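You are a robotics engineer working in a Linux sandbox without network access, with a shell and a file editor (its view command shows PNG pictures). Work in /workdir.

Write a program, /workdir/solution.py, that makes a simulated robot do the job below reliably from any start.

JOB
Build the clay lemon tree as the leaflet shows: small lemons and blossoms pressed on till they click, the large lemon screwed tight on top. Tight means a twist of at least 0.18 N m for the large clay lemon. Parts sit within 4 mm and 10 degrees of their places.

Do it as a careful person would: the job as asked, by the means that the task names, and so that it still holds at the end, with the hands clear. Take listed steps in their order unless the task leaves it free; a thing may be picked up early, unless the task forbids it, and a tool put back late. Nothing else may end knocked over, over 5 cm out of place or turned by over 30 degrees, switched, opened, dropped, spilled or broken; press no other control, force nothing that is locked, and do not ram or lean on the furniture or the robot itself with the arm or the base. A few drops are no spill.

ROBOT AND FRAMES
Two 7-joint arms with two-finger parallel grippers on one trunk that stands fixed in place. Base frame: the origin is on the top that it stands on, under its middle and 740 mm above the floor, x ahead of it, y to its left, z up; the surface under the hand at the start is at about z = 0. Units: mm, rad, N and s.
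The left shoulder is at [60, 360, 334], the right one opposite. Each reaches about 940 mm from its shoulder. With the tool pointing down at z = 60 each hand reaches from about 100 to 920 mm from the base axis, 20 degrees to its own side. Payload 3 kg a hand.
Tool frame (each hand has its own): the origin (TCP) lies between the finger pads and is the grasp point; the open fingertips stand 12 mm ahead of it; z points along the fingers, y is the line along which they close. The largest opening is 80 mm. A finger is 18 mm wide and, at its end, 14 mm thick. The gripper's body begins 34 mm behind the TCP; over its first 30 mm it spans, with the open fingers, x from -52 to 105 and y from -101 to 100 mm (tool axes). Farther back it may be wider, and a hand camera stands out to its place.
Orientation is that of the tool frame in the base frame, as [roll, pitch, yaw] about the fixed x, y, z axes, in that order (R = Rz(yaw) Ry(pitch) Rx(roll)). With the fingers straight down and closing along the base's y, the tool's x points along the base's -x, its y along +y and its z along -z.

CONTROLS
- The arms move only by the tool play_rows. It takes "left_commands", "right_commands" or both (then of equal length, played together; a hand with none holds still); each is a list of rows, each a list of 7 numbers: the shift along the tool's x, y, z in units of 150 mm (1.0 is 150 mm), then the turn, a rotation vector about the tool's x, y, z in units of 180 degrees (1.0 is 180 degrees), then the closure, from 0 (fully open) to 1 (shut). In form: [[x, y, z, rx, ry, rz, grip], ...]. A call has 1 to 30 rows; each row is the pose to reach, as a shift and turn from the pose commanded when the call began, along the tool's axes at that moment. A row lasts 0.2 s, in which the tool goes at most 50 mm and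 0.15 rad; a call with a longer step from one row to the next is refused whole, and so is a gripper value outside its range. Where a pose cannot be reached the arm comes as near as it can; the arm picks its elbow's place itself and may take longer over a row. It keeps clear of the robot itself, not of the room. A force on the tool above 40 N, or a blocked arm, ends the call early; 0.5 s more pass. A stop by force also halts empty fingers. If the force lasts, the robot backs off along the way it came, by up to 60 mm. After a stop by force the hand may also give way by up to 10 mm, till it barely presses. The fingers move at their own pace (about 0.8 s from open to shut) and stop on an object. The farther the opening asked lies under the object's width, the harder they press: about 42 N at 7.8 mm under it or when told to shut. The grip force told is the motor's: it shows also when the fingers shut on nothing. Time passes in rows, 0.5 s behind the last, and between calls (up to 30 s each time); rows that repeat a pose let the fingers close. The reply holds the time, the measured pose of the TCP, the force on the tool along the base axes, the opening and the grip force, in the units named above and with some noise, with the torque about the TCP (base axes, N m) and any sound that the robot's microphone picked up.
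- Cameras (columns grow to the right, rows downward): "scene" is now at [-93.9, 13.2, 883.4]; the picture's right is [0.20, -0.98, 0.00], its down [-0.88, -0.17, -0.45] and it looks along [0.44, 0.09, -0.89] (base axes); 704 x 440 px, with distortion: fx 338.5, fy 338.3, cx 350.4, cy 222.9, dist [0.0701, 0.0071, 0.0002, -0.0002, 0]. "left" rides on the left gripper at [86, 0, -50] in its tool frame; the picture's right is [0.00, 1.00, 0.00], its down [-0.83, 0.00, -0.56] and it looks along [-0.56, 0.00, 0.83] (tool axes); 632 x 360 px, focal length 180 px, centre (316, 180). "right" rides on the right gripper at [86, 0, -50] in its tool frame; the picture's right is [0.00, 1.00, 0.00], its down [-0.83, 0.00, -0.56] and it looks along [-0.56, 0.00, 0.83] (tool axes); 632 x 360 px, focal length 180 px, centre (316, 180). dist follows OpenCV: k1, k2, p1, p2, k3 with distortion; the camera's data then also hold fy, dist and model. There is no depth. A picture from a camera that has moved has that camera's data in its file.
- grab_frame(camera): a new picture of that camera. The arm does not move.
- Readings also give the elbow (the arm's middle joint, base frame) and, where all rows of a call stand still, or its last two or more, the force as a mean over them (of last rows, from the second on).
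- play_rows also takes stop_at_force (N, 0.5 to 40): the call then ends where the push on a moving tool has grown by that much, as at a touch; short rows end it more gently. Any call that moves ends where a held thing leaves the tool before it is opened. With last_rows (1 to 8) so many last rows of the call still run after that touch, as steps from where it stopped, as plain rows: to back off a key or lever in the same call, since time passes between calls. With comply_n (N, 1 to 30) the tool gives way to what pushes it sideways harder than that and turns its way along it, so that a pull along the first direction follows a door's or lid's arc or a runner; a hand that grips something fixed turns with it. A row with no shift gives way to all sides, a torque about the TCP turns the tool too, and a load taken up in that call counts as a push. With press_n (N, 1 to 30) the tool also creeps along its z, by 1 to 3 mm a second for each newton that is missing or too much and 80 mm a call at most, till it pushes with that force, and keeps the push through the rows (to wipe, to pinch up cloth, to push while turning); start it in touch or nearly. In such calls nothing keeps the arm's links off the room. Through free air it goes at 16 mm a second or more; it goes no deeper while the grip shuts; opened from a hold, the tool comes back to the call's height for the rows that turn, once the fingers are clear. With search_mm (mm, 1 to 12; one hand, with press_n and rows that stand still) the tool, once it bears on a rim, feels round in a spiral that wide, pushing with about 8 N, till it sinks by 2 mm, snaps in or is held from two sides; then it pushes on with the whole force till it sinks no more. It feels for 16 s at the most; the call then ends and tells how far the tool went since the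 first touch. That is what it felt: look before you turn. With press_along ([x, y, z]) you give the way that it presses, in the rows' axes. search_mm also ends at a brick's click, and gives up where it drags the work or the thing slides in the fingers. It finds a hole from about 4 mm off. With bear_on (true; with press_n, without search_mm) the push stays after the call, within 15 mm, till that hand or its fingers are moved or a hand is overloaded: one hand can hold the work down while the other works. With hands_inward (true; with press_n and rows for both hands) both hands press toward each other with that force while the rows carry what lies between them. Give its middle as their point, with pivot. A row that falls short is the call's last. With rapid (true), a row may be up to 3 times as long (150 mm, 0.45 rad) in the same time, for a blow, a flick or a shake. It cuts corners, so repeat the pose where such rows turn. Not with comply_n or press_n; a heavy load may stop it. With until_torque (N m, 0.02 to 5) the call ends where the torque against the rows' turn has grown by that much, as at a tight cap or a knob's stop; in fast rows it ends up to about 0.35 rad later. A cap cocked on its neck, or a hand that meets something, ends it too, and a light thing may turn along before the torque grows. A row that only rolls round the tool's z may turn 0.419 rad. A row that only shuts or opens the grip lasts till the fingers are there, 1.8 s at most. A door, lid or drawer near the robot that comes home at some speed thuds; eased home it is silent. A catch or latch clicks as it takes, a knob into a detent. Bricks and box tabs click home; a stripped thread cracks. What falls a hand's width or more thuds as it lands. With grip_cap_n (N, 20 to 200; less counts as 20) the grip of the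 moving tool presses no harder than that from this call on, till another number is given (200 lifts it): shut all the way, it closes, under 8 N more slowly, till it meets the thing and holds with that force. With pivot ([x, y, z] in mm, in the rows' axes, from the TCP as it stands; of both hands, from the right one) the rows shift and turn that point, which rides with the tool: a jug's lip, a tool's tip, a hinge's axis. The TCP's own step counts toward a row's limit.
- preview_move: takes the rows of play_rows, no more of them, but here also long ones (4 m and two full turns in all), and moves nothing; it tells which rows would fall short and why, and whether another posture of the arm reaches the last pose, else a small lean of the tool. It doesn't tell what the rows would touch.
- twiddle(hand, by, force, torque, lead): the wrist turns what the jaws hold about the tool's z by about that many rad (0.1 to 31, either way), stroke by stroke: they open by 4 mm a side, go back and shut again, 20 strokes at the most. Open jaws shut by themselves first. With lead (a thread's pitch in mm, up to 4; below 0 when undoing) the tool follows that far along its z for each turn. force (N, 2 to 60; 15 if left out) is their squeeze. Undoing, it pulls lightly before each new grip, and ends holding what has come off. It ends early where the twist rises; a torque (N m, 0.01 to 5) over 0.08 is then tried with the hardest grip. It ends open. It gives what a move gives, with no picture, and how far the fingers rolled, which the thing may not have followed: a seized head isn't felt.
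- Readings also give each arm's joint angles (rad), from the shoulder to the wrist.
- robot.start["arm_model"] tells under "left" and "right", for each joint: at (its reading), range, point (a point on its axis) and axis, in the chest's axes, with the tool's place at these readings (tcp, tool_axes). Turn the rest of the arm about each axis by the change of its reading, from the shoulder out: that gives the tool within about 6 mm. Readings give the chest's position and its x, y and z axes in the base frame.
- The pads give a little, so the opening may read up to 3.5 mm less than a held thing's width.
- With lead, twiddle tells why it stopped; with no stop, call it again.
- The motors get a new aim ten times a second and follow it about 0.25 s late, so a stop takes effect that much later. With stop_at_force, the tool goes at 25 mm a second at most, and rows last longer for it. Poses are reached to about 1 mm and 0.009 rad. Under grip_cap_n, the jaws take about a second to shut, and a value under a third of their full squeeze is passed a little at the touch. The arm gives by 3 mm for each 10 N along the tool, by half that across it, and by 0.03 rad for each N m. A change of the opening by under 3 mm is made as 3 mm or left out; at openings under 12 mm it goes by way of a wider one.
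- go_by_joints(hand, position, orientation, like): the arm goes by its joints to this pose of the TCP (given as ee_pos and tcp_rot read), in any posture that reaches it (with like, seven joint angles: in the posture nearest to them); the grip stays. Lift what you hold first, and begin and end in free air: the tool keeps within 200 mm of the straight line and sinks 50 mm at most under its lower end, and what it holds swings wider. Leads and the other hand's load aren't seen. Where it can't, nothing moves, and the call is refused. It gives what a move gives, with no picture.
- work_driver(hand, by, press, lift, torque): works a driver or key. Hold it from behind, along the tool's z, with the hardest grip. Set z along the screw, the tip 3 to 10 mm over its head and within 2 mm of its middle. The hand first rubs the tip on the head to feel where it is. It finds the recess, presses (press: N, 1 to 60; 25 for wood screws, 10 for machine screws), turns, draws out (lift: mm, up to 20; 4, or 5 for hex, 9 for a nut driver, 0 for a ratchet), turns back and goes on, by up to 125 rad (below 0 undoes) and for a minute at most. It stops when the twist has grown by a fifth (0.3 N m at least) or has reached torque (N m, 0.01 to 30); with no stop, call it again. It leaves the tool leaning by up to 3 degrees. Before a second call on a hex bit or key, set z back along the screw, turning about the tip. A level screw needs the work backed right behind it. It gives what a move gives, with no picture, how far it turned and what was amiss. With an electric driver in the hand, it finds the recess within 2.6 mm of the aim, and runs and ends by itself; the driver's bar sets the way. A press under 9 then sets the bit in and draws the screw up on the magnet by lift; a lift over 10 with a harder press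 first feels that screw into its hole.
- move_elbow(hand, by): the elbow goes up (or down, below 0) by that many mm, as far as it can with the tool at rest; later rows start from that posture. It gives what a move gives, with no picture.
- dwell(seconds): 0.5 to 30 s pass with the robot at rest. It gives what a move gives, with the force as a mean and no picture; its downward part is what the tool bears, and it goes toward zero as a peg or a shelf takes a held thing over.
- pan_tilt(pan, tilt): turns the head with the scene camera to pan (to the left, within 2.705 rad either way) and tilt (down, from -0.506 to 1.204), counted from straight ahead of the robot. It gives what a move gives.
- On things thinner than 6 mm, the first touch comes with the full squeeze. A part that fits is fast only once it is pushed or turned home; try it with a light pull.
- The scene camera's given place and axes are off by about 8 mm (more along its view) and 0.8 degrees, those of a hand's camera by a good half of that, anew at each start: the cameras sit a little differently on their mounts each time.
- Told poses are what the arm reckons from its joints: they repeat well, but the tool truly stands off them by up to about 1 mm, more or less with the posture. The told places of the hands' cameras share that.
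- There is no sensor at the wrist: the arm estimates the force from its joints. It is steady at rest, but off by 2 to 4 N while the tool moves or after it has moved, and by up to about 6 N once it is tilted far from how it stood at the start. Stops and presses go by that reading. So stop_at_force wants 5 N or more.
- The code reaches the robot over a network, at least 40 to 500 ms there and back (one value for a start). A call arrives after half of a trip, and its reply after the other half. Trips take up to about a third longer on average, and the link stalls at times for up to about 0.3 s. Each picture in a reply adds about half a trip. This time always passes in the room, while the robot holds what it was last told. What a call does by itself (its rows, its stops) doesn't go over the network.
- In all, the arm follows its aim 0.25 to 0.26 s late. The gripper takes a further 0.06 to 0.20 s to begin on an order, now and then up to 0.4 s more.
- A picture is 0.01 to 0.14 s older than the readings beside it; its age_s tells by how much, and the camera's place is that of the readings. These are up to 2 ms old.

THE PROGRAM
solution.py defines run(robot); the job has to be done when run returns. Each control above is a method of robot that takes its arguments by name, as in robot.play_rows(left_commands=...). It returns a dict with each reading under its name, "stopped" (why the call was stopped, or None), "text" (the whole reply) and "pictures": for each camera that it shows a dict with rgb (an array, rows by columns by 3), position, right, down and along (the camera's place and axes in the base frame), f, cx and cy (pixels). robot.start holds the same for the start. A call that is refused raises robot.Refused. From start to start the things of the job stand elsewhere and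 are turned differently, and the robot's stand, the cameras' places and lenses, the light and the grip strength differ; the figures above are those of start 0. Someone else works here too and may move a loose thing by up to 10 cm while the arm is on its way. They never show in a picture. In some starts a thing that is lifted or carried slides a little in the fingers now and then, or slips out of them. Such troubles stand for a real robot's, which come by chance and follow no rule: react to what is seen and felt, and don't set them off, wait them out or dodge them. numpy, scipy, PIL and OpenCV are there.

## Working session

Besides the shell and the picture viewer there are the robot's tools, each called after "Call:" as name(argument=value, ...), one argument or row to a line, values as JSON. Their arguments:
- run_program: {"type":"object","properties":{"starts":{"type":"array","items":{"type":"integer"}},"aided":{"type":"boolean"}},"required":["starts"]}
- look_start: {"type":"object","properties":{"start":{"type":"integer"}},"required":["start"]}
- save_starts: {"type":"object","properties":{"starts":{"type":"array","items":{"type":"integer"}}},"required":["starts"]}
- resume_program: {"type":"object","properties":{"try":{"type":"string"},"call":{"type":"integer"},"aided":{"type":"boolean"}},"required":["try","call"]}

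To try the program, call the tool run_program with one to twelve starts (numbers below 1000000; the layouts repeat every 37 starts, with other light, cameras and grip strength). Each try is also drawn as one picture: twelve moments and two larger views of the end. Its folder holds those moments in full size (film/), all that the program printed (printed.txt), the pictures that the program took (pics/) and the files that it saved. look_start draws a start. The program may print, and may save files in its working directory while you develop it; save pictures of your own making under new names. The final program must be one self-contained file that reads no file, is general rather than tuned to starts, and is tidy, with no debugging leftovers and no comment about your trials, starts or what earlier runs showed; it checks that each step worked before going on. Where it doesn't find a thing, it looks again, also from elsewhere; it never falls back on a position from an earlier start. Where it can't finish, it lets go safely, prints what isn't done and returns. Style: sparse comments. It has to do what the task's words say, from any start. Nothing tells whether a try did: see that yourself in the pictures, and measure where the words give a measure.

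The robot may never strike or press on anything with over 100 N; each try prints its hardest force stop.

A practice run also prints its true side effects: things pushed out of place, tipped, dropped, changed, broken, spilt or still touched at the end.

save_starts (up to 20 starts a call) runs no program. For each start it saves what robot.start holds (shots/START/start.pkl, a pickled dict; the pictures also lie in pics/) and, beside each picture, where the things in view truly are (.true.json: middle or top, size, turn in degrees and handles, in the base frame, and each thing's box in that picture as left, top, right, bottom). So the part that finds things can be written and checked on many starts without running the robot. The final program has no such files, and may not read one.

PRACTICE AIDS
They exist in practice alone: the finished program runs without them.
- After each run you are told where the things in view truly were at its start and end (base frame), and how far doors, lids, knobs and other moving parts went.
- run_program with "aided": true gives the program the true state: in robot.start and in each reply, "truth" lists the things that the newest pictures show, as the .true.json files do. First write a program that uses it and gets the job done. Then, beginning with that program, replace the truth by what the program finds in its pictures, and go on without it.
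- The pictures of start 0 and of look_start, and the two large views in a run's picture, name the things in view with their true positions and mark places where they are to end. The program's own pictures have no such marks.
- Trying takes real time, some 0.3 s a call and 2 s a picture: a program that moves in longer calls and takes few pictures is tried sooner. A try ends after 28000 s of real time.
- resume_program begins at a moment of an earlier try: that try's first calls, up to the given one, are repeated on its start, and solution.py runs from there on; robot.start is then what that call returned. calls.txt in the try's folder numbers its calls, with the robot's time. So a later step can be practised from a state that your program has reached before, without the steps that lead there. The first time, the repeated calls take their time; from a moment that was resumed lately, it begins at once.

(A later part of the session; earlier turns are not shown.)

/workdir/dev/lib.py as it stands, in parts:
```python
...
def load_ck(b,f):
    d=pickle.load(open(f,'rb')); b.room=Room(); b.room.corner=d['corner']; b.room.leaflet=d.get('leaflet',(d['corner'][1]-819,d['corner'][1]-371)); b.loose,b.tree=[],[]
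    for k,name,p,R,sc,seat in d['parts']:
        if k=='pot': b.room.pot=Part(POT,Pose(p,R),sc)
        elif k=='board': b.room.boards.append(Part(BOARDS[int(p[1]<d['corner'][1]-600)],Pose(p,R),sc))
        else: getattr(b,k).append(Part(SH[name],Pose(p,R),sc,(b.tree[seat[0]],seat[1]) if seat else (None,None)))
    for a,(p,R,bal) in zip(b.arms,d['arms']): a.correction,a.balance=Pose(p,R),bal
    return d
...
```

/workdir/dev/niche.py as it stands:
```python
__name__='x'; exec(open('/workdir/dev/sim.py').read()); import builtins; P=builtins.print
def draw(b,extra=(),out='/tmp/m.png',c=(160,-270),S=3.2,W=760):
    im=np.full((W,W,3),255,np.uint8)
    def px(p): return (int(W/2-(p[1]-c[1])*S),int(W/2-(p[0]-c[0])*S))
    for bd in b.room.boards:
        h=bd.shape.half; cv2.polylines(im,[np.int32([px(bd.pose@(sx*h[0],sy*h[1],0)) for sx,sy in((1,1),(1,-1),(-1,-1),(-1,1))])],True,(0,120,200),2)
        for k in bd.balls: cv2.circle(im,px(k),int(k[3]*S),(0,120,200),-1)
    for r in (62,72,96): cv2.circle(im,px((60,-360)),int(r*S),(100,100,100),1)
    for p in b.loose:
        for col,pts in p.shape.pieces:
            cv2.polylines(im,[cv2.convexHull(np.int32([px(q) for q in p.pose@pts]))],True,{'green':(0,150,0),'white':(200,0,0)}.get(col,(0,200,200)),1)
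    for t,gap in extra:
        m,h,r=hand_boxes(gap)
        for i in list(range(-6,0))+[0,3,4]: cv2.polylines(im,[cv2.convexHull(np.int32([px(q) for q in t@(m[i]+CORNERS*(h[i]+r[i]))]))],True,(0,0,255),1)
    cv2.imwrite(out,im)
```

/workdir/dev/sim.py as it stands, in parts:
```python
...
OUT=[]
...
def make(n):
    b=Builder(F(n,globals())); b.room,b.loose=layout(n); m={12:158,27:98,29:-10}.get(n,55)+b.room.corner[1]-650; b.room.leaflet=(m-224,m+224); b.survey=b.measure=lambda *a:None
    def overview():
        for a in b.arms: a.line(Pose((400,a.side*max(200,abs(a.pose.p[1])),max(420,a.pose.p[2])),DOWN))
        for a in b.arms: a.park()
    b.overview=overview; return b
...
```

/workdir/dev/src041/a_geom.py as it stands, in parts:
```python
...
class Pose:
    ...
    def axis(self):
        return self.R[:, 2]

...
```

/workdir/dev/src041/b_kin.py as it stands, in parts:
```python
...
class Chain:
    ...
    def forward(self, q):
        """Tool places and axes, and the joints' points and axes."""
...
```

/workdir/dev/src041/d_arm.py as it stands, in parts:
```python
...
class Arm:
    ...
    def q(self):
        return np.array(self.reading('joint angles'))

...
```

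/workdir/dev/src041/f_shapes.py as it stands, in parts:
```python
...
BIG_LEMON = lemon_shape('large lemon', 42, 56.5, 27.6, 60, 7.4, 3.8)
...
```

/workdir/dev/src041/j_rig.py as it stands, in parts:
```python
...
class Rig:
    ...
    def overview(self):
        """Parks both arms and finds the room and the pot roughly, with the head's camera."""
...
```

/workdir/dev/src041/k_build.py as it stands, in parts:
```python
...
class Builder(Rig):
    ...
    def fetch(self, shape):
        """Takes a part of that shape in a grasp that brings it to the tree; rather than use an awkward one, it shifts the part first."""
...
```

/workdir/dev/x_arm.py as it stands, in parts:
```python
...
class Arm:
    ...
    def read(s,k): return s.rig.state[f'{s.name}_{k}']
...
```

```bash
cd /workdir && grep -rn "def load_ck" dev/*.py; cat dev/ed.py; sed -n '700,737p' runs/041_start102/log.txt | cut -c1-200; cat src/i_find.py
```

```text
dev/lib.py:64:def load_ck(b,f):
def sub(f,a,b):
    f='/workdir/src/'+[x for x in __import__('os').listdir('/workdir/src') if x.startswith(f)][0]
    s=open(f).read(); assert s.count(a)==1,(f,s.count(a),a); open(f,'w').write(s.replace(a,b))
def between(f,a,b,new):
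    f='/workdir/src/'+[x for x in __import__('os').listdir('/workdir/src') if x.startswith(f)][0]
    s=open(f).read(); assert s.count(a)==1,(f,s.count(a),a); i=s.index(a); j=s.index(b,i+1) if b else len(s); open(f,'w').write(s[:i]+new+s[j:])
1136   REFUSED go_by_joints it found no way there; nothing  left (1.64 -0.92 -0.47 2.48 1.17 2.52 0.30) (1.82 -0.76 -1.26 2.34 1.15 2.88 -0.24)
1142   approach opt[left c3.3 (302 -254 34) z(-0.50 -0.22 -0.83) x(0.7 0.4 -0.5) g62 lean-137] 
1144   truth held 
1144   fit check_hold v151 large lemon(319.0 -268.8 79.5) t90 h135 y-132.7 s0.26 d (-2.4 7.3 -0.4) ray -1.2 rot (-0.4 0.2 -0.0)
1145   . play_rows l {'stop_at_force': 6} (302.1 -253.8 38.0) F (1 3 -0) gap 51.5 stopped in row 11 (left hand): touch
1147  > inspect large lemon(321.1 -275.7 33.7) t90 h135 y-178.1 s0.00
1155  < inspect v153 large lemon(325.9 -275.7 34.6) t99 h145 y-37.6 s0.81 
1159  approach opt[left c5.4 (304 -260 30) z(0.33 -0.23 -0.92) x(-0.7 0.5 -0.4) g58 lean75] 
1159  > pick large lemon(325.9 -275.7 34.6) t99 h145 y-37.6 s0.81 opt[left c5.4 (304 -260 30) z(0.33 -0.23 -0.92) x(-0.7 0.5 -0.4) g58 lean75]
1161   fit pick v154 large lemon(325.7 -276.0 35.5) t100 h144 y-34.8 s0.79 d (-0.1 -0.3 0.4) ray -0.1 rot (-0.5 -0.9 -0.2)
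1162   . play_rows l {'stop_at_force': 8} (303.2 -260.0 30.0) F (1 2 0) gap 58.0
1163   . play_rows l {'grip_cap_n': 25} (303.0 -260.0 30.2) F (1 2 -0) gap 41.4
1164   . play_rows l {'stop_at_force': 25} (304.5 -259.8 81.1) F (-0 2 -1) gap 41.4
1164  > slide_on left
1164   > line_up left False
1167    approach opt[left c1.1 (237 27 216) z(-0.39 0.89 -0.24) x(-0.1 0.2 1.0) g50 lean76] 
1169    truth held 
1169    fit check_hold v155 large lemon(236.6 26.4 225.2) t0 h-57 y113.6 s0.65 d (-0.5 0.3 0.7) ray -0.5 rot (-0.1 0.1 -0.1)
1169    fit tree v155 (236.9 26.2 -0.8) s0.65 off1.3 small branch(238.2 26.1 150.2) t2 h126 y-112.5 s0.00
1169    fit tree v155 (235.4 27.5 -0.8) s0.53 off2.5 small branch(237.7 26.6 150.1) t1 h126 y-112.4 s0.00
1170   . play_rows l {'stop_at_force': 10} (237.5 26.9 233.2) F (4 1 -4) gap 41.4
1171   . play_rows l {'stop_at_force': 6} (237.6 26.9 216.4) F (2 2 -1) gap 41.4
1173  > confirm left
1175   fit tree v156 (236.9 26.2 -0.8) s0.60 off0.8 small branch(237.6 26.5 150.1) t2 h121 y-112.4 s0.00
1175   fit tree v156 (236.6 26.5 -0.8) s0.62 off0.9 small branch(237.6 26.5 150.1) t2 h115 y-112.3 s0.00
1175   fit in_place v156 large lemon(236.4 27.9 187.9) t2 h-66 y113.4 s0.71 d (-0.1 1.0 -0.3) ray 0.5 rot (1.6 0.7 -0.4)
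1175   fit in_place v156 large lemon(236.3 27.2 192.2) t1 h-51 y114.3 s0.45 d (-0.2 0.5 -3.0) ray 3.0 rot (1.1 0.9 0.5)
1175 > tighten
1180  approach opt[right c0.4 (237 26 223) z(0.00 0.00 -1.00) x(-0.7 -0.7 0.0) g56] 
1181  . play_rows r {'stop_at_force': 8} (237.0 26.0 223.9) F (0 2 -0) gap 56.2
1182  . twiddle r {'by': 12.0, 'force': 15, 'torque': 0.3, 'lead': 0.8} (237.0 27.5 221.5) F (-0 2 -3) gap 63.7 fingers rolled: 12.008 strokes: 6
1183  . twiddle r {'by': 12.0, 'force': 15, 'torque': 0.3, 'lead': 0.8} (236.8 27.4 218.3) F (0 2 -0) gap 63.7 fingers rolled: 12.008 strokes: 5
1184  . twiddle r {'by': 12.0, 'force': 15, 'torque': 0.3, 'lead': 0.8} (237.1 27.9 217.7) F (-0 -0 0) gap 63.0 fingers rolled: 1.501 strokes: 3 stopped: the twist at the wrist rose to the torque aske
1186  > confirm right
1188   fit tree v157 (236.9 26.2 -0.8) s0.59 off0.9 small branch(237.7 26.4 150.0) t2 h42 y-112.3 s0.00
1188   fit tree v157 (237.4 26.0 -0.8) s0.60 off0.6 small branch(237.8 26.3 150.0) t2 h48 y-112.2 s0.00
1188   fit in_place v157 large lemon(237.2 24.6 185.3) t2 h59 y112.9 s0.73 d (0.7 -1.0 -0.7) ray -0.0 rot (-1.3 0.8 -0.9)
1188   fit in_place v157 large lemon(235.2 23.2 189.6) t5 h-6 y114.1 s0.49 d (0.6 -3.3 -3.5) ray 0.8 rot (0.5 4.7 0.4)

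# ---------------------------------------------------------------- finding things

CELL = 3.0
GRID = np.stack(np.meshgrid(np.arange(-180, 690, CELL), np.arange(-690, 690, CELL), [0.0], indexing='ij'), -1)[:, :, 0]


def white_balance(views):
    """Gains that make the tiles of the table grey."""
    spots = GRID[75:215:3, 90:370:3]
    rgb = np.vstack([sample(cv2.blur(v.smooth, (3, 3)), v.project(spots))[v.sees(spots)] for v in views]) + 1
    tints = np.log(rgb / rgb[:, 1:2])
    mode = np.array([np.percentile(tints[:, 0], 35), 0, np.percentile(tints[:, 2], 65)])
    for width in np.linspace(0.08, 0.03, 12):
        mode = np.average(tints, 0, np.exp(-0.5 * (norm(tints - mode) / width) ** 2) + 1e-12)
    return np.exp(-mode)


def disc(radius):
    return cv2.getStructuringElement(cv2.MORPH_ELLIPSE, (2 * radius + 1,) * 2)


def mosaic(views, colour, z, inset=False, votes=0.7):
    """What that share of the views agree on at the cells of the plane z: the colour, or the mm to its nearest edge."""
    points, layers = GRID + Z * z, []
    for view in views:
        pixels = view.project(points)
        if inset:
            if (colour, inset) not in view.maps:
                mask = cv2.morphologyEx(np.uint8(colour_map(view, colour) > 0.4), cv2.MORPH_CLOSE, disc(3 if colour == 'pale' else 1))
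                view.maps[colour, inset] = cv2.distanceTransform(np.uint8(ndimage.binary_fill_holes(mask)), cv2.DIST_L2, 5)
            layer = sample(view.maps[colour, inset], pixels) * view.depth(points) / view.f
        else:
            layer = sample(colour_map(view, colour), pixels)
        layers.append(np.where(view.sees(points, pixels), layer, np.inf))
    layers = np.sort(layers, 0)
    count = np.isfinite(layers).sum(0)
    rank = np.clip(count * (1 - votes), 0, len(views) - 1).astype(int)
    return np.float32(np.where(count >= min(2, len(views)), np.take_along_axis(layers, rank[None], 0)[0], 0))


def find_corner(views):
    """The near edge and the left edge of the tiled top."""
    tiles = mosaic(views, 'steel', 0.0) - 0.5
    x, y = GRID[:, 0, 0], GRID[0, :, 1]
    across = tiles[x < 100][:, (np.abs(y) > 90) & (np.abs(y) < 240)].mean(1)
    along = tiles[(x > 250) & (x < 550)][:, y > 330].mean(0)
    return np.array([x[np.cumsum(across).argmin()], y[y > 330][np.cumsum(along).argmax()], 0.0])


def find_leaflet(views, room):
    """Where the two sides of the leaflet are along the wall, from the steps in brightness there."""
    y, z = np.meshgrid(GRID[0, :, 1], np.arange(15, 180, 8))
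    points, steps = np.stack([room.corner[0] + 602 + 0.61 * z, y, z], -1), 0
    for view in views:
        light, seen = np.log(sample(view.smooth, view.project(points))[..., 2] + 5), view.sees(points)
        steps += (np.clip(light[:, 4:] - light[:, :-4], -0.2, 0.2) * (seen[:, 4:] & seen[:, :-4])).sum(0)
    steps, width = ndimage.gaussian_filter1d(steps, 2), round(LEAFLET_WIDTH / CELL)
    right = y[0, 2 + np.argmax(np.minimum(steps[:-width], -steps[width:]))]
    return right - 6, right + LEAFLET_WIDTH + 6


def best_match(views, shape, heights, yaws, allowed=True, votes=0.7):
    """The level pose at which the shape, seen from above, best matches the mosaics of these colours."""
    half = int(norm(shape.half[:2]) / CELL) + 3
    layers = {colour: mosaic(views, colour, z, votes=votes) * allowed for colour, z in heights.items()}
    best = -np.inf, None
    for yaw in yaws:
        canvas = np.full((2 * half + 1,) * 2, -1, np.int16)
        for index, (_, points) in enumerate(shape.pieces):
            cv2.fillConvexPoly(canvas, cv2.convexHull(np.int32((spun(points, yaw)[:, 1::-1] / CELL + half) * 8)), index, shift=3)
        colours = np.array([colour for colour, _ in shape.pieces] + [''])[canvas]
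        score = 0
        for colour, layer in layers.items():
            wanted = np.uint8(colours == colour)
            score = score + cv2.filter2D(np.float32(layer), -1, 1.5 * wanted - 0.5 * cv2.dilate(wanted, disc(3)), borderType=cv2.BORDER_CONSTANT)
        if score.max() > best[0]:
            best = score.max(), Pose(GRID[np.unravel_index(score.argmax(), score.shape)], turn(Z * yaw))
    return best[1]


def find_pot(views, others=()):
    pose = best_match(views, POT, {'blue': POT_TOP}, deg(np.arange(0, 90, 5)), GRID[..., 0] > 100, 0.4 if len(others) > 1 else 0.7)
    return fit(Part(POT, pose), views, (8, 8, 0.5), 0.002, 0.2, (6, 4, 2, 1.5), others)


def find_boards(views, room):
    found = []
    for shape, side in zip(BOARDS, (1, -1)):
        allowed = (side * (GRID[..., 1] - room.corner[1] + 600) > 0) & (room.wall_distance(GRID + Z * BOARD_TOP) > 0)
        pose = best_match(views, shape, {'wood': BOARD_TOP}, deg(np.arange(-32, 33, 2)), allowed)
        found.append(fit(Part(shape, pose), views, (6, 6, 0.2), 0.001, 0.05, (6, 4, 3)))
    return found


def rest_pose(shape, spot, tilt, bearing, share=0.5):
    """The part with that share of its height over the spot and its lowest point at the spot's height."""
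    R = turn(Z * bearing) @ turn(Y * deg(tilt))
    return Pose(spot - R[:, 2] * shape.height * share * (X + Y) - Z * (shape.points @ R[2]).min(), R)


def nearby(part, others):
    return [other for other in others if norm(other.centre - part.centre) < 40 + part.shape.half.max() + other.shape.half.max()]


def end_vote(part, view):
    """How well the view bears out which end of a lemon has the nub and which the hole; below zero it speaks against."""
    shape, vote = part.shape, 0.0
    if shape not in (LEMON, BIG_LEMON) or not view.sees(part.pose @ (Z * [[0], [shape.waist], [shape.height]])).all():
        return vote
    skin = np.median(sample(view.smooth, view.project(part.pose @ lathe([(8, shape.waist + k) for k in (-10, 0, 10)]))[None])[..., 1])
    for sign, pose in ((1, part.pose), (-1, part.flipped.pose)):
        nub, hole = (pose @ lathe(rings, sides=12) for rings in ([(1.2, shape.height - 2)], [(1.5, 0), (3, 0), (4.5, 0.5), (6, 1)]))
        facing = unit(part.centre - view.pose.p) @ pose.axis
        hole = hole[unit(hole - part.centre) @ unit(view.pose.p - part.centre) > min(0.5, facing - 0.1)]
        dark = ramp(np.percentile(sample(view.smooth, view.project(hole)[None])[..., 1], 10) / skin, 0.75, 0.5)
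        yellow = sample(colour_map(view, 'yellow'), view.project(nub)[None]).mean()
        vote += sign * (ramp(abs(facing), 0.6, 0.35) * (yellow - 0.5) + ramp(facing, 0.33, 0.6) * (2 * dark - 1))
    return vote


def identify(shape, spot, views, others=(), guesses=(), share=0.47):
    """The best fit among the ways in which the shape may rest on that spot."""
    guesses = list(guesses)
    for tilt in shape.tilts:
        if tilt % 180:
            bearings = np.arange(4 if tilt == 90 else 8) * np.pi / 4
        else:
            bearings = deg([0, 24, 48] if shape is BLOSSOM else [0])
        guesses += [rest_pose(shape, spot, tilt, bearing, share) for bearing in bearings]
    views = sorted((v for v in views if v.sees(spot + Z * 15)), key=lambda v: norm(v.pose.p - spot))[:7]
    others = nearby(Part(shape, guesses[0]), others)
    rough = sorted((fit(Part(shape, pose), views[:4], (6, 6, 2), 0.25, 0.5, (7, 4), others) for pose in guesses), key=lambda p: -p.score)
    best = max((fit(part, views, (4, 4, 1.5), 0.2, 0.5, (3, 2, 1.5), others) for part in rough[:4]), key=lambda p: p.score)
    if best.lies and sum(end_vote(best, view) for view in views) < 0:
        return fit(best.flipped, views, (3, 3, 1.5), 0.2, 0.5, (3, 2, 1.5), others)
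    return best


def settle(part, views, room, others):
    """The part resting flat on the table or a board, if it looks much the same that way."""
    shape, axis = part.shape, part.pose.axis
    tilt = deg(min(shape.tilts, key=lambda t: abs(deg(t) - part.tilt)))
    R = swing(axis, unit(axis * (X + Y)) * np.sin(tilt) + Z * np.cos(tilt)) @ part.pose.R
    lowest = (shape.points @ R[2]).min()
    pose = Pose((part.centre - R[:, 2] * shape.waist) * (X + Y) + Z * (room.floor(part.centre) - lowest), R)
    for sink in (0.15, 1.5):
        flat = fit(Part(shape, pose), views, (3, 3, sink), (0.2 if 0 < tilt < 3 else 0.002, 0.002), 0.2, (3, 2, 1.5), others)
        if flat.score > part.score - 0.06 and angle(flat.pose.axis, axis) < 0.25:
            return flat
    points = part.pose @ shape.points
    return replace(part, pose=part.pose.moved(Z * max(room.floor(points).min() - points[:, 2].min(), 0)))


SURE = 0.45
# Colour, its heights, share of the views that show it, least radius, shapes, and where on them it lies.
SIGNS = [('yellow', (16, 24, 31), 0.7, 7.0, (LEMON, BIG_LEMON), 0.45), ('brown', (10, 20), 0.7, 4.0, TRUNKS, 0.5),
         ('pale', (12, 20, 29), 0.45, 4.0, (BLOSSOM,), 0.9), ('green', (8, 16), 0.3, 3.2, (BLOSSOM,), 0.25)]


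def overlap(a, b):
    return ball_gaps(a.balls[None, :, :3], a.balls[:, 3], b.balls)[0] < -7


def sightings(views, shapes, allowed, floor, taken, count):
    """Fits of the shapes at the places in the allowed cells where their colours show; floor tells the cells' heights."""
    found = []
    for colour, heights, votes, least, kinds, share in SIGNS:
        kinds = [shape for shape in kinds if shape in shapes]
        if kinds:
            strength = cv2.GaussianBlur(np.max([mosaic(views, colour, floor.min() + z, True, votes) for z in heights], 0), (0, 0), 0.7)
            peaks = allowed & (strength > least) & (strength < 4 * least) & (strength == cv2.dilate(strength, disc(4)))
            spots = (GRID + Z * floor[..., None])[peaks][np.argsort(-strength[peaks])]
            spots = [spot for spot in spots if np.all(norm(taken[:, :2] - spot[:2]) - taken[:, 3] > 5)]
            found += [identify(shape, spot, views, share=share) for spot in spots[:count] for shape in kinds]
    return found


def find_parts(views, room, tree, known, last_seen):
    """The known loose parts and the further ones that the views show: where they were last seen, on the table, or on the pot and the tree."""
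    found = [part for part in known if part.score > SURE]

    def lacking():
        return [shape for shape, count in KIT.items() for _ in range(count - sum(part.shape is shape for part in found + tree))]

    def take(candidates):
        for part in sorted(candidates, key=lambda p: -p.score):
            if part.shape in lacking() and part.score > 0.26 and not any(overlap(part, p) for p in found + tree):
                found.append(part)

    x, y = GRID[..., 0], np.abs(GRID[..., 1]) - 360
    free = (room.distance(GRID + Z * 20) > 4) & (np.hypot(x - 60, y) > 72) & ((x > 92) | (np.abs(y) > 95))
    free &= (np.hypot(x - 10, y + 360) > 55) & (x > room.corner[0] + 12)
    for shape in (BIG_BRANCH, SMALL_BRANCH):
        if shape in lacking():
            pose = best_match(views, shape, {'green': 10, 'yellow': 18}, deg(np.arange(0, 90, 5)), free)
            take([fit(Part(shape, pose.moved(Z * room.floor(pose.p))), views, (6, 6, 5), 0.1, 0.2, (7, 5, 3, 2, 1.5))])
    taken = np.vstack([NO_BALLS] + [part.balls for part in found])
    again = [fit(part, views, 1.5, 0.05, 0.1, (3, 2, 1.5)) for part in last_seen if part.shape in lacking()]
    take(known + again + sightings(views, lacking(), free, room.floor(GRID), taken, len(lacking()) + 10))
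    taken = np.vstack([NO_BALLS] + [part.balls - (0, 0, 0, 4) for part in tree if part.shape in FRUIT])
    for reach, z in [(POT_HALF + 15, POT_TOP)] + [(part.shape.half[0], part.pose.p[2] + 5) for part in tree if part.shape.pegs]:
        strays = sightings(views, lacking(), norm(GRID - room.pot.pose.p) < reach, np.full(free.shape, z), taken, 3)
        take([replace(part, score=part.score - 0.15) for part in strays])
    return found
```

```bash
cd /workdir && cat src/e_calib.py src/f_shapes.py src/g_fit.py
```

```text
# ---------------------------------------------------------------- hand cameras

def hand_screens(tool, gap):
    """Corners of the parts of a hand that stand in its own camera's picture."""
    middles, halves, rounding = hand_boxes(gap)
    fingers = [middles[i] + CORNERS * (halves[i] + rounding[i] + 0.4) for i in range(-6, 0)]
    return [tool @ corners for corners in fingers + [brick((0, -101, -40), (20, 101, -33))]]


def features(view):
    grey = cv2.cvtColor(view.rgb, cv2.COLOR_RGB2GRAY)
    grey = cv2.normalize(cv2.GaussianBlur(grey, (0, 0), 0.5), None, 0, 255, cv2.NORM_MINMAX)
    sift = cv2.SIFT_create(1500, contrastThreshold=0.015, enable_precise_upscale=True)
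    points, looks = sift.detectAndCompute(grey, cv2.erode(np.uint8(view.cover > 0), np.ones((21, 21), np.uint8)))
    if looks is None or len(points) < 2:
        return np.zeros((0, 2)), None
    return np.array([k.pt for k in points]), np.sqrt(looks / looks.sum(1, keepdims=True))


def calibrate(views):
    """How the camera truly sits on its mount, from the same spots seen in several pictures."""
    found = [features(v) for v in views]
    first, second, rays = [], [], []
    for i, j in itertools.combinations([k for k, f in enumerate(found) if f[1] is not None], 2):
        for best, rival in cv2.BFMatcher().knnMatch(found[i][1], found[j][1], k=2):
            if best.distance < 0.8 * rival.distance:
                first.append(i)
                second.append(j)
                rays.append([(*(found[k][0][n] - views[k].centre) / views[k].f, 1) for k, n in ((i, best.queryIdx), (j, best.trainIdx))])
    if len(rays) < 60:
        raise Trouble('too few spots to calibrate the camera')
    first, second, rays = np.array(first), np.array(second), np.array(rays)
    spread = np.concatenate([[0.01] * 3, [5.0] * 3, np.tile([0.0008] * 3 + [0.35] * 3, len(views))])

    def misses(x):
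        shifts = (x * spread).reshape(-1, 6)
        mount, *own = [Pose(s[3:], turn(s[:3])) for s in shifts]
        poses = [v.told @ mount @ o for v, o in zip(views, own)]
        p, R = np.array([c.p for c in poses]), np.array([c.R for c in poses])
        a, b = np.einsum('nij,nj->ni', R[first], rays[:, 0]), np.einsum('nij,nj->ni', R[second], rays[:, 1])
        base = p[second] - p[first]
        slope_a = np.einsum('nij,ni->nj', R[first], np.cross(b, base))[:, :2]
        slope_b = np.einsum('nij,ni->nj', R[second], np.cross(base, a))[:, :2]
        return (a * np.cross(b, base)).sum(1) / np.hypot(norm(slope_a), norm(slope_b)) * views[0].f

    x = np.zeros(len(spread))
    for gate in (10, 6, 3, 1.5, 1, 0.8, 0.8):
        miss = misses(x)
        weight = (np.abs(miss) < 2 * gate) / np.sqrt(1 + (3 * miss / gate) ** 2) / max(gate / 2, 0.6)
        J = np.column_stack([(misses(x + d) - miss) / 0.01 for d in np.eye(len(x)) * 0.01]) * weight[:, None]
        x -= np.linalg.solve(J.T @ J + np.eye(len(x)), J.T @ (miss * weight) + x)
    agreeing = np.abs(misses(x)) < 0.8
    doubt = np.sqrt(np.diag(np.linalg.inv(J.T @ J + np.eye(len(x))))) * spread
    if agreeing.sum() < 50:
        raise Trouble('the pictures do not agree on the camera')
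    shift = (x * spread)[:6]
    return Pose(shift[3:], turn(shift[:3])), doubt[3:6].max()


# ---------------------------------------------------------------- the parts' shapes

def lathe(profile, at=(0, 0, 0), sides=24):
    a = np.arange(sides) * 2 * np.pi / sides
    return np.array([(r * np.cos(t), r * np.sin(t), z) for r, z in profile for t in a]) + at


def oval(radius, half_length, middle, low, high, rings=15):
    z = middle - half_length * np.cos(np.linspace(*np.arccos(np.clip((middle - np.array([low, high])) / half_length, -1, 1)), rings))
    return lathe(zip(radius * np.sqrt(np.maximum(1 - ((z - middle) / half_length) ** 2, 0)), z), sides=32)


def brick(low, high):
    return np.array(list(itertools.product(*zip(low, high))), float)


def spun(points, a):
    return np.asarray(points, float) @ turn(Z * a).T


@dataclass(eq=False)
class Shape:
    """A part in its own frame: the origin is the mouth of its hole, z is its axis."""
    name: str
    pieces: list
    balls: np.ndarray
    waist: float = 0.0
    width: float = 0.0
    height: float = 0.0
    tilts: tuple = (0,)
    pegs: list = field(default_factory=list)

    def __post_init__(self):
        self.points = np.vstack([points for _, points in self.pieces])
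        self.half = np.abs(self.points).max(0)


def lemon_shape(name, width, length, waist, height, nub, hole):
    pieces = [('yellow', oval(width / 2, length / 2, waist, 0, waist + length / 2)),
              ('yellow', lathe([(nub * 1.2, height - nub * 1.6), (nub * 0.85, height - nub * 0.6), (nub * 0.4, height)], sides=12)),
              ('dark', lathe([(hole, 0)], sides=12))]
    cover = np.vstack([balls(Z * waist, width / 2), balls([Z * (waist + k * length / 6) for k in (-1, 1)], width * 0.43),
                       balls(Z * (height - nub), nub)])
    return Shape(name, pieces, cover, waist, width, height, (0, 85))


def trunk_shape(name, height):
    rims = balls(lathe([(8, 3), (8, height - 3)], sides=8), 3.5)
    pieces = [('brown', lathe([(10.7, 0), (10.7, height)]))] + [('dark', lathe([(6.2, z)], sides=16)) for z in (0, height)]
    return Shape(name, pieces, np.vstack([chain_of_balls(Z * 10.5, Z * max(height - 10.5, 10.5), 11, 5), rims]), height / 2, 22, height, (0, 90))


def blossom_shape(socket=7.4, neck=11.9, top=20.9, reach=15.2, lobe=5.3, eye=3.9):
    pieces = [('green', lathe([(socket - 1, 0), (socket, 1.5), (socket, neck)])),
              ('white', lathe([(socket, neck), (10, top - 1.5), (10, top)])), ('yellow', oval(eye, 3.0, top, top, top + 2.9, 4))]
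    petals = [heading((k + 0.5) * 2 * np.pi / 5) * (reach - lobe) for k in range(5)]
    pieces += [('white', np.vstack([lathe([(lobe, top - 1.5), (lobe, top)], at, 12), lathe([(socket / 2, neck)], unit(at) * socket / 2, 6)]))
               for at in petals]
    cover = np.vstack([balls(Z * 7, 7.5), balls(Z * 15, 8), balls(np.add(petals, Z * 18), 5)])
    return Shape('blossom', pieces, cover, top - 1.5, 28, 21, (0, 68, 180))


def branch_shape(name, arms, leaves, leaf, hub=(12.6, 18.0), cup=(8.1, 9.0), twig=(3.3, 6.3)):
    """Arms: colour, bearing, radius, peg radius and peg top. Leaf: root, tip, half width and height."""
    pieces, cover, pegs = [('brown', lathe([(hub[0], 0), hub]))], [balls(lathe([(7, 9)], sides=6), 8)], []
    for colour, bearing, radius, thick, top in arms:
        at = heading(bearing) * radius
        pieces += [('brown', spun(brick((hub[0], -twig[0], 1), (radius - cup[0], twig[0], twig[1])), bearing)),
                   (colour, lathe([(cup[0], 0), cup], at)),
                   (colour, lathe([(thick, cup[1]), (thick, top - 1.5), (thick - 1, top)], at, 12))]
        cover += [chain_of_balls(unit(at) * 16 + Z * 4, at + Z * 4, 4, 8), balls(at + Z * 4, 8.5), balls(at + Z * (top - 3), 3.5)]
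        pegs.append((colour, at + Z * cup[1]))
    root, tip, half, z = leaf
    along = np.linspace(0, 1, 13)
    blade = np.array([(root + (tip - root) * k, side * half * np.sin(np.pi * k ** 0.85) ** 0.85, z) for k in along for side in (-1, 1)])
    for bearing in leaves:
        pieces.append(('green', spun(blade, bearing)))
        cover.append(balls(spun(np.vstack([blade[2:-1], blade[4:-4:2] * (1, 0, 1)]), bearing), 2.5))
    return Shape(name, pieces, np.vstack(cover), hub[1] - 4, 2 * hub[0], hub[1], pegs=pegs)


def pot_shape(rim=53.7, skirt=51.5, soil=45.9, rod=3.9, shoulder=183.5, tip=2.7, top=POT_TOP):
    pieces = [('blue', brick((-rim, -rim, skirt), (rim, rim, top))), ('soil', brick((-soil, -soil, top), (soil, soil, top + 0.2))),
              ('steel', brick((-rod, -rod, top), (rod, rod, shoulder))),
              ('steel', lathe([(tip, shoulder + 3), (tip, ROD_TOP - 1), (tip - 1, ROD_TOP)], sides=12))]
    corners = [np.array([a * (rim - 3), b * (rim - 3), top - 4]) for a, b in ((1, 1), (1, -1), (-1, -1), (-1, 1))]
    cover = [chain_of_balls(corner, end, 5, 8) for i, corner in enumerate(corners) for end in (corners[i - 1], corner * (X + Y))]
    cover += [chain_of_balls(Z * top, Z * (shoulder - 3), 5.7), chain_of_balls(Z * shoulder, Z * (ROD_TOP - 3), 3.5)]
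    return Shape('pot', pieces, np.vstack(cover))


def board_shape(half, pegs, thick):
    """The origin lies on the table; pegs are given from the middle."""
    cover = np.vstack([chain_of_balls((x, y, BOARD_TOP + 2), (x, y, BOARD_TOP + 8), thick) for x, y in pegs])
    return Shape('board', [('wood', brick((-half[0], -half[1], 0), (*half, BOARD_TOP)))], cover)


QUARTERS = np.arange(4) * np.pi / 2
LEMON = lemon_shape('small lemon', 31, 42.2, 19.3, 43.6, 5.2, 4.4)
BIG_LEMON = lemon_shape('large lemon', 42, 56.5, 27.6, 60, 7.4, 3.8)
LONG_TRUNK, SHORT_TRUNK = trunk_shape('long trunk piece', 36), trunk_shape('short trunk piece', 18)
BLOSSOM = blossom_shape()
BIG_BRANCH = branch_shape('large branch', [('white', a, 74, 2.5, 20) for a in QUARTERS] + [('yellow', a + np.pi / 4, 70, 3.5, 20) for a in QUARTERS],
                          (np.arange(8) + 0.5) * np.pi / 4, (24.2, 92.6, 11.8, 2.7))
SMALL_BRANCH = branch_shape('small branch', [('yellow', a, 46, 3.5, 20) for a in QUARTERS], QUARTERS + np.pi / 4, (11.2, 65, 13, 2.9))
POT = pot_shape()
POT_BODY = brick((-48, -48, 0), (48, 48, 50))
BOARDS = [board_shape((144.5, 120), [(-112.5, y) for y in (87, 29, -29, -87)], 4.0),
          board_shape((144.5, 129), [(x, y) for x in (-116.5, -58.5, -0.5, 57.5) for y in (86, 28, -30, -88) if x < -50 or y > 0], 3.0)]
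TRUNKS, FRUIT = (LONG_TRUNK, SHORT_TRUNK), (LEMON, BLOSSOM)
KIT = {BIG_BRANCH: 1, SMALL_BRANCH: 1, BIG_LEMON: 1, LEMON: 8, BLOSSOM: 4, LONG_TRUNK: 2, SHORT_TRUNK: 1}


@dataclass(eq=False)
class Part:
    shape: Shape
    pose: Pose
    score: float = 0.0
    seat: tuple = (None, None)

    @property
    def centre(self):
        return self.pose @ (Z * self.shape.waist)

    @property
    def balls(self):
        return place_balls(self.pose, self.shape.balls)

    @property
    def tilt(self):
        return angle(self.pose.axis, Z)

    @property
    def flipped(self):
        return replace(self, pose=self.pose @ Pose(Z * 2 * self.shape.waist, DOWN))

    @property
    def lies(self):
        return abs(self.pose.axis[2]) < 0.7


def joined(parts):
    """The parts as one rigid thing, in the frame of the first."""
    first = parts[0]
    pieces = [(colour, first.pose.inv() @ part.pose @ points) for part in parts for colour, points in part.shape.pieces]
    return Part(replace(first.shape, pieces=pieces), first.pose)


def move_together(parts, pose):
    """Gives the first of the parts that pose; the others go with it."""
    change = pose @ parts[0].pose.inv()
    for part in parts:
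        moved = change @ part.pose
        part.pose = Pose(moved.p, Rotation.from_matrix(moved.R).as_matrix())


# ---------------------------------------------------------------- fitting shapes to outlines

def ramp(x, low, high):
    return np.clip((x - low) / (high - low), 0, 1)


def colour_map(view, colour):
    """How much each pixel looks like the named colour, from 0 to 1."""
    if colour not in view.maps:
        image = cv2.GaussianBlur(view.rgb.astype(np.float32), (0, 0), 0.6) * view.balance.astype(np.float32)
        r, g, b = np.moveaxis(image, -1, 0)
        _, usual_g, usual_b = np.moveaxis(view.usual * view.balance, -1, 0)
        warm, tint = (r - g) / (g + 12), (g - b) / (g + 12)
        around = cv2.resize(cv2.medianBlur(cv2.dilate(view.rgb[::4, ::4, 1], np.ones((5, 5))), 9), g.shape[::-1])
        light = g / (around + 5.0)
        view.maps[colour] = np.float32({
            'yellow': lambda: ramp(tint, 0.30, 0.52) * ramp(warm, -0.12, -0.02) * ramp(warm, 0.5, 0.38) * ramp(g, 15, 35),
            'green': lambda: ramp(-warm, 0.04, 0.18) * ramp(tint, -0.04, 0.06),
            'blue': lambda: ramp((b - r) / (b + 12), 0.15, 0.38),
            'brown': lambda: ramp(warm - 0.6 * tint, 0.0, 0.1) * ramp(light, 0.85, 0.6),
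            'soil': lambda: ramp((b - r) / (b + 12), 0.3, 0.05),
            'wood': lambda: ramp(tint + warm, 0.1, 0.22) * ramp(tint, 0.5, 0.36) * ramp(light, 0.35, 0.55),
            'white': lambda: ramp(np.abs(tint + 0.03) + np.abs(warm), 0.26, 0.1) * ramp(light, 0.4, 0.95),
            'pale': lambda: np.maximum(ramp(np.abs(tint + 0.03) + np.abs(warm), 0.3, 0.16) * ramp(b / (usual_b + 3), 1.05, 1.2),
                                       ramp((usual_g - usual_b) / (usual_g + 12) - tint, 0.04, 0.12) * ramp(np.abs(warm), 0.2, 0.12)),
            'steel': lambda: ramp(np.abs(tint) + np.abs(warm), 0.3, 0.12),
            'dark': lambda: ramp(-np.log(light + 0.02), 0, 2.5),
            'any': lambda: np.ones_like(g),
        }[colour]())
    return view.maps[colour]


def sample(image, pixels):
    return cv2.remap(image, np.float32(pixels), None, cv2.INTER_LINEAR, borderMode=cv2.BORDER_REPLICATE)


def outline(shape, pose, view, others=()):
    """Points of the shape, in its own frame, where its outline can be seen, with their normals and colours."""
    drawn = [(colour, local, pose @ local) for colour, local in shape.pieces]
    drawn += [(colour, None, other.pose @ local) for other in others for colour, local in other.shape.pieces]
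    colours = np.array([colour for colour, _, _ in drawn] + [''])
    nearness = np.array([-norm(world.mean(0) - view.pose.p) for _, _, world in drawn] + [-np.inf])
    canvas = np.full(view.rgb.shape[:2], -1, np.int16)
    found = []
    for index in np.argsort(nearness[:-1]):
        _, local, world = drawn[index]
        if view.depth(world).min() < 15:
            continue
        pixels = view.project(world)
        hull = cv2.convexHull(np.float32(pixels), returnPoints=False)[:, 0]
        cv2.fillConvexPoly(canvas, np.int32(np.round(np.clip(pixels[hull], -4e3, 4e3) * 8)), int(index), shift=3)
        if local is not None:
            ring = np.append(hull, hull[0])
            sides = np.diff(pixels[ring], axis=0)
            length = np.concatenate([[0], np.cumsum(norm(sides))])
            at = np.linspace(0, length[-1], int(np.clip(length[-1] / 1.5, 8, 240)), endpoint=False)
            k = np.searchsorted(length, at, 'right') - 1
            part = ((at - length[k]) / (length[k + 1] - length[k]))[:, None]
            found.append((local[ring[k]] * (1 - part) + local[ring[k + 1]] * part, unit(sides[k, ::-1] * (1, -1)), np.full(len(k), index)))
    if not found:
        return np.zeros((0, 3)), np.zeros((0, 2)), colours[:0]
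    points, normals, owner = map(np.concatenate, zip(*found))
    pixels = view.project(pose @ points)
    keep = view.sees(pose @ points, pixels)
    points, normals, owner, pixels = points[keep], normals[keep], owner[keep], pixels[keep]
    inner, outer = (np.round(pixels + normals * step).astype(int)[:, ::-1].T for step in (-0.8, 1.8))
    within, beyond = canvas[tuple(inner)], canvas[tuple(outer)]
    keep = ((colours[within] == colours[owner]) | (nearness[within] < nearness[owner])) & (colours[beyond] != colours[owner])
    keep &= nearness[beyond] < nearness[owner] + 6
    return points[keep], normals[keep], np.where(colours[beyond] == 'soil', 'any', colours[owner])[keep]


def find_edges(view, pixels, normals, colours, reach):
    """How far along its normal each outline point finds an edge of its colour, and how clear that edge is."""
    steps = np.arange(-reach - 2, reach + 2.01, 0.5)
    lines = pixels[:, None] + normals[:, None] * steps[:, None]
    rgb = sample(view.smooth, lines)
    slope = norm(rgb[:, 2:] - rgb[:, :-2]) / (rgb.mean((1, 2))[:, None] + 30)
    like = np.zeros(lines.shape[:2])
    for colour in set(colours):
        like[colours == colour] = sample(colour_map(view, colour), lines[colours == colour])
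    inner, outer = like[:, 1:-7], like[:, 7:-1]
    loose = np.isin(colours, ('white', 'steel', 'dark', 'any'))[:, None]
    fall = np.where(loose, inner * (1 - 0.6 * outer), inner - outer)
    here = slope[:, 3:-3]
    peak = (here >= slope[:, 2:-4]) & (here >= slope[:, 4:-2])
    strength = peak * np.maximum(fall, 0) * np.sqrt(np.minimum(here / 0.25, 2.5)) * ramp(here, 0.025, 0.07)
    best = np.argmax(strength * np.exp(-0.4 * (steps[4:-4] / reach) ** 2), 1)
    rows = np.arange(len(best))
    a, b, c = (slope[rows, best + k] for k in (2, 3, 4))
    shift = steps[4:-4][best] + 0.25 * np.clip((c - a) / np.maximum(2 * b - a - c, 1e-6), -1, 1)
    return shift, ramp(strength[rows, best], 0.05, 0.4)


def fit(part, views, shift, tilt, spin=1.0, reach=(5, 3, 1.5), others=()):
    """The part, moved till its outline lies on the edges in the views, with a score from 0 to 1.

    It is expected within about that shift (mm, by axis), tilt (rad, or sideways and up) and spin; edges are sought within the reach (mm).
    Each view may be off by a little, as the arm's own reckoning is.
    """
    shape, pose = part.shape, part.pose
    centre, level = Z * shape.waist, level_frame(pose).R
    scales = np.array([view.f / max(view.depth(part.centre), 30) for view in views])
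    offsets = np.zeros((len(views), 2))
    stiffness = np.diag(np.concatenate([np.full(6, 0.02), np.full(offsets.size, 8.0 if len(views) > 1 else 1e6)]))

    def strain(at):
        twist = level.T @ turn_of(at.R @ part.pose.R.T)
        return np.concatenate([(at @ centre - part.centre) / shift, twist[:2] / tilt, twist[2:] / spin])

    def pixels_of(at, points, k):
        return views[k].project(at @ points) + offsets[k] * scales[k]

    def misses(at):
        return np.concatenate([(pixels_of(at, points, k) * normals).sum(1) - edge for k, points, normals, edge, *_ in seen])

    def nudged(step):
        return pose.turned(step[:3] / 30, pose @ centre).moved(step[3:6])

    for distance in reach:
        seen = []
        for k, view in enumerate(views):
            points, normals, colours = outline(shape, pose, view, others)
            if len(points):
                pixels, width = pixels_of(pose, points, k), np.clip(np.round(distance * scales[k]), 2, 24)
                found, weight = find_edges(view, pixels, normals, colours, width)
                sway = np.zeros((len(points), offsets.size))
                sway[:, 2 * k:2 * k + 2] = normals * scales[k]
                seen.append((k, points, normals, (pixels * normals).sum(1) + found, weight, np.full(len(found), width), sway))
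        if not seen:
            return Part(shape, pose)
        weight, width, sway = (np.concatenate([s[k] for s in seen]) for k in (4, 5, 6))
        miss, off = misses(pose), strain(pose)
        trials = [nudged(step) for step in np.eye(6) * 0.05]
        J = np.column_stack([(misses(t) - miss) / 0.05 for t in trials] + [sway])
        K = np.column_stack([(strain(t) - off) / 0.05 for t in trials] + [np.zeros((6, offsets.size))])
        pull = K.T @ off + stiffness @ np.append(np.zeros(6), offsets)
        step = np.zeros(len(pull))
        for tolerance in (0.8, 0.45, 0.25, 0.25):
            trust = weight / (1 + ((miss + J @ step) / (width * tolerance)) ** 2) ** 2
            step = -np.linalg.solve(J.T * trust @ J + K.T @ K + stiffness, J.T * trust @ miss + pull)
        pose = nudged(step)
        offsets += step[6:].reshape(-1, 2)
    return Part(shape, pose, float(np.sum(weight * np.exp(-0.5 * (misses(pose) / 0.7) ** 2)) / (len(weight) + 10)))
```

```bash
cd /workdir && cat > /tmp/t_route.py <<'EOF'
import sys; A=sys.argv[1:]
exec(open('/workdir/dev/niche.py').read())
run=sorted(glob.glob('/workdir/runs/'+A[0]+'*'))[0]; b=make(int(run.split('start')[1])%37); b.overview(); load_ck(b,f'{run}/ck{A[1]}.pkl')
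_ap=Arm.approach
def ap(s,o):
    t=time.time(); r=_ap(s,o); w=s.chain.forward(o.q)[2][0,5]-s.shoulder
    P(s.name,round(o.cost,1),o.tool.p.round(),o.tool.axis.round(2),'wrist',w.round(),o.q.round(1),r,round(time.time()-t,1)); return r
Arm.approach=ap
arm=b.fetch(BIG_LEMON); P(OUT)
EOF
timeout 500 python3 /tmp/t_route.py 041_start102 18 2>&1 | grep -v FAKE | tail -30
```

```text
right 10.0 [124. 174. 151.] [-0.42  0.   -0.91] wrist [117. 455.  21.] [ 0.7  0.4  0.7  2.2  0.3  0.8 -2. ] True 0.1
left 13.5 [ -7. 174.  24.] [ 0.79  0.17 -0.59] wrist [-226. -145. -110.] [ 0.9 -1.1  2.   2.8  0.7  1.2 -1.3] False 3.3
left 15.0 [ -7. 173.  21.] [ 0.32  0.25 -0.91] wrist [-166. -156.  -63.] [ 1.  -1.4  1.8  3.   1.4  1.5  1.9] False 3.5
left 15.3 [ -7. 173.  21.] [ 0.58  0.24 -0.78] wrist [-199. -150.  -85.] [ 0.9 -1.2  1.9  2.9  1.   1.3 -1.3] False 3.6
left 16.7 [-10. 169.  26.] [ 0.26  0.28 -0.92] wrist [-164. -167.  -53.] [ 0.9 -1.4  1.8  3.   1.4  1.5 -0.8] False 6.0
left 17.7 [ -9. 175.  22.] [ 0.14 -0.14 -0.98] wrist [-188. -133.  -75.] [-0.1 -0.1  2.7  2.9  2.3 -0.2  2. ] False 1.9
left 17.0 [ -9. 172.  26.] [ 0.06 -0.19 -0.98] wrist [-174. -154.  -59.] [ 0.5 -0.2  1.9  3.   2.6 -0.1  1.1] True 0.4
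left 2.4 [331. 270.  35.] [-0.59  0.18 -0.79] wrist [ 327. -104.  -32.] [ 0.2  0.2  0.1  2.6 -0.   1.   0.1] False 2.8
left 3.0 [ 316. -270.   35.] [-0.59  0.18 -0.79] wrist [ 339. -600.  -42.] [ 1.1  1.1 -0.   1.   0.4  1.6  0.7] False 1.6
left 3.0 [ 315. -269.   35.] [-0.54 -0.29 -0.79] wrist [ 298. -523.  -56.] [1.1 0.8 0.  1.6 0.8 1.  1.1] False 1.8
left 3.2 [331. 360.  35.] [-0.59  0.18 -0.79] wrist [324. -24. -32.] [ 0.2  0.1 -0.1  2.7 -0.1  1.  -0. ] False 2.4
left 3.2 [ 316. -269.   35.] [-0.29  0.32 -0.9 ] wrist [ 282. -622.  -26.] [1.1 1.  0.  1.1 0.1 1.5 0.1] False 1.6
left 3.3 [331. 270.  35.] [-0.29  0.54 -0.79] wrist [ 302. -139.  -32.] [-0.8  0.4  1.2  2.7 -0.8  1.1  0.1] False 3.1
left 3.4 [ 316. -270.   35.] [ 0.02  0.43 -0.9 ] wrist [ 245. -639.  -25.] [ 0.9  1.1  0.6  1.1 -0.7  1.6 -0.3] False 1.5
left 3.6 [ 315. -269.   35.] [-0.18 -0.59 -0.79] wrist [ 205. -506.  -68.] [1.  0.7 0.2 1.9 1.3 0.3 1.3] False 1.5
Traceback (most recent call last):
  File "/tmp/t_route.py", line 9, in <module>
    arm=b.fetch(BIG_LEMON); P(OUT)
  File "/workdir/src/k_build.py", line 178, in fetch
    self.shift_one([part])
    ~~~~~~~~~~~~~~^^^^^^^^
  File "/workdir/src/k_build.py", line 145, in shift_one
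    self.put_down(self.pick(part, option))
    ~~~~~~~~~~~~~^^^^^^^^^^^^^^^^^^^^^^^^^
  File "<string>", line 45, in pd
  File "/workdir/src/k_build.py", line 124, in put_down
    option = self.go_to_goal(arm, self.resting_goals(held_part(arm)))
  File "/workdir/src/k_build.py", line 74, in go_to_goal
    raise Trouble(f'the {arm.held.shape.name} cannot be brought to its place in this grasp')
x.Trouble: the large lemon cannot be brought to its place in this grasp
```

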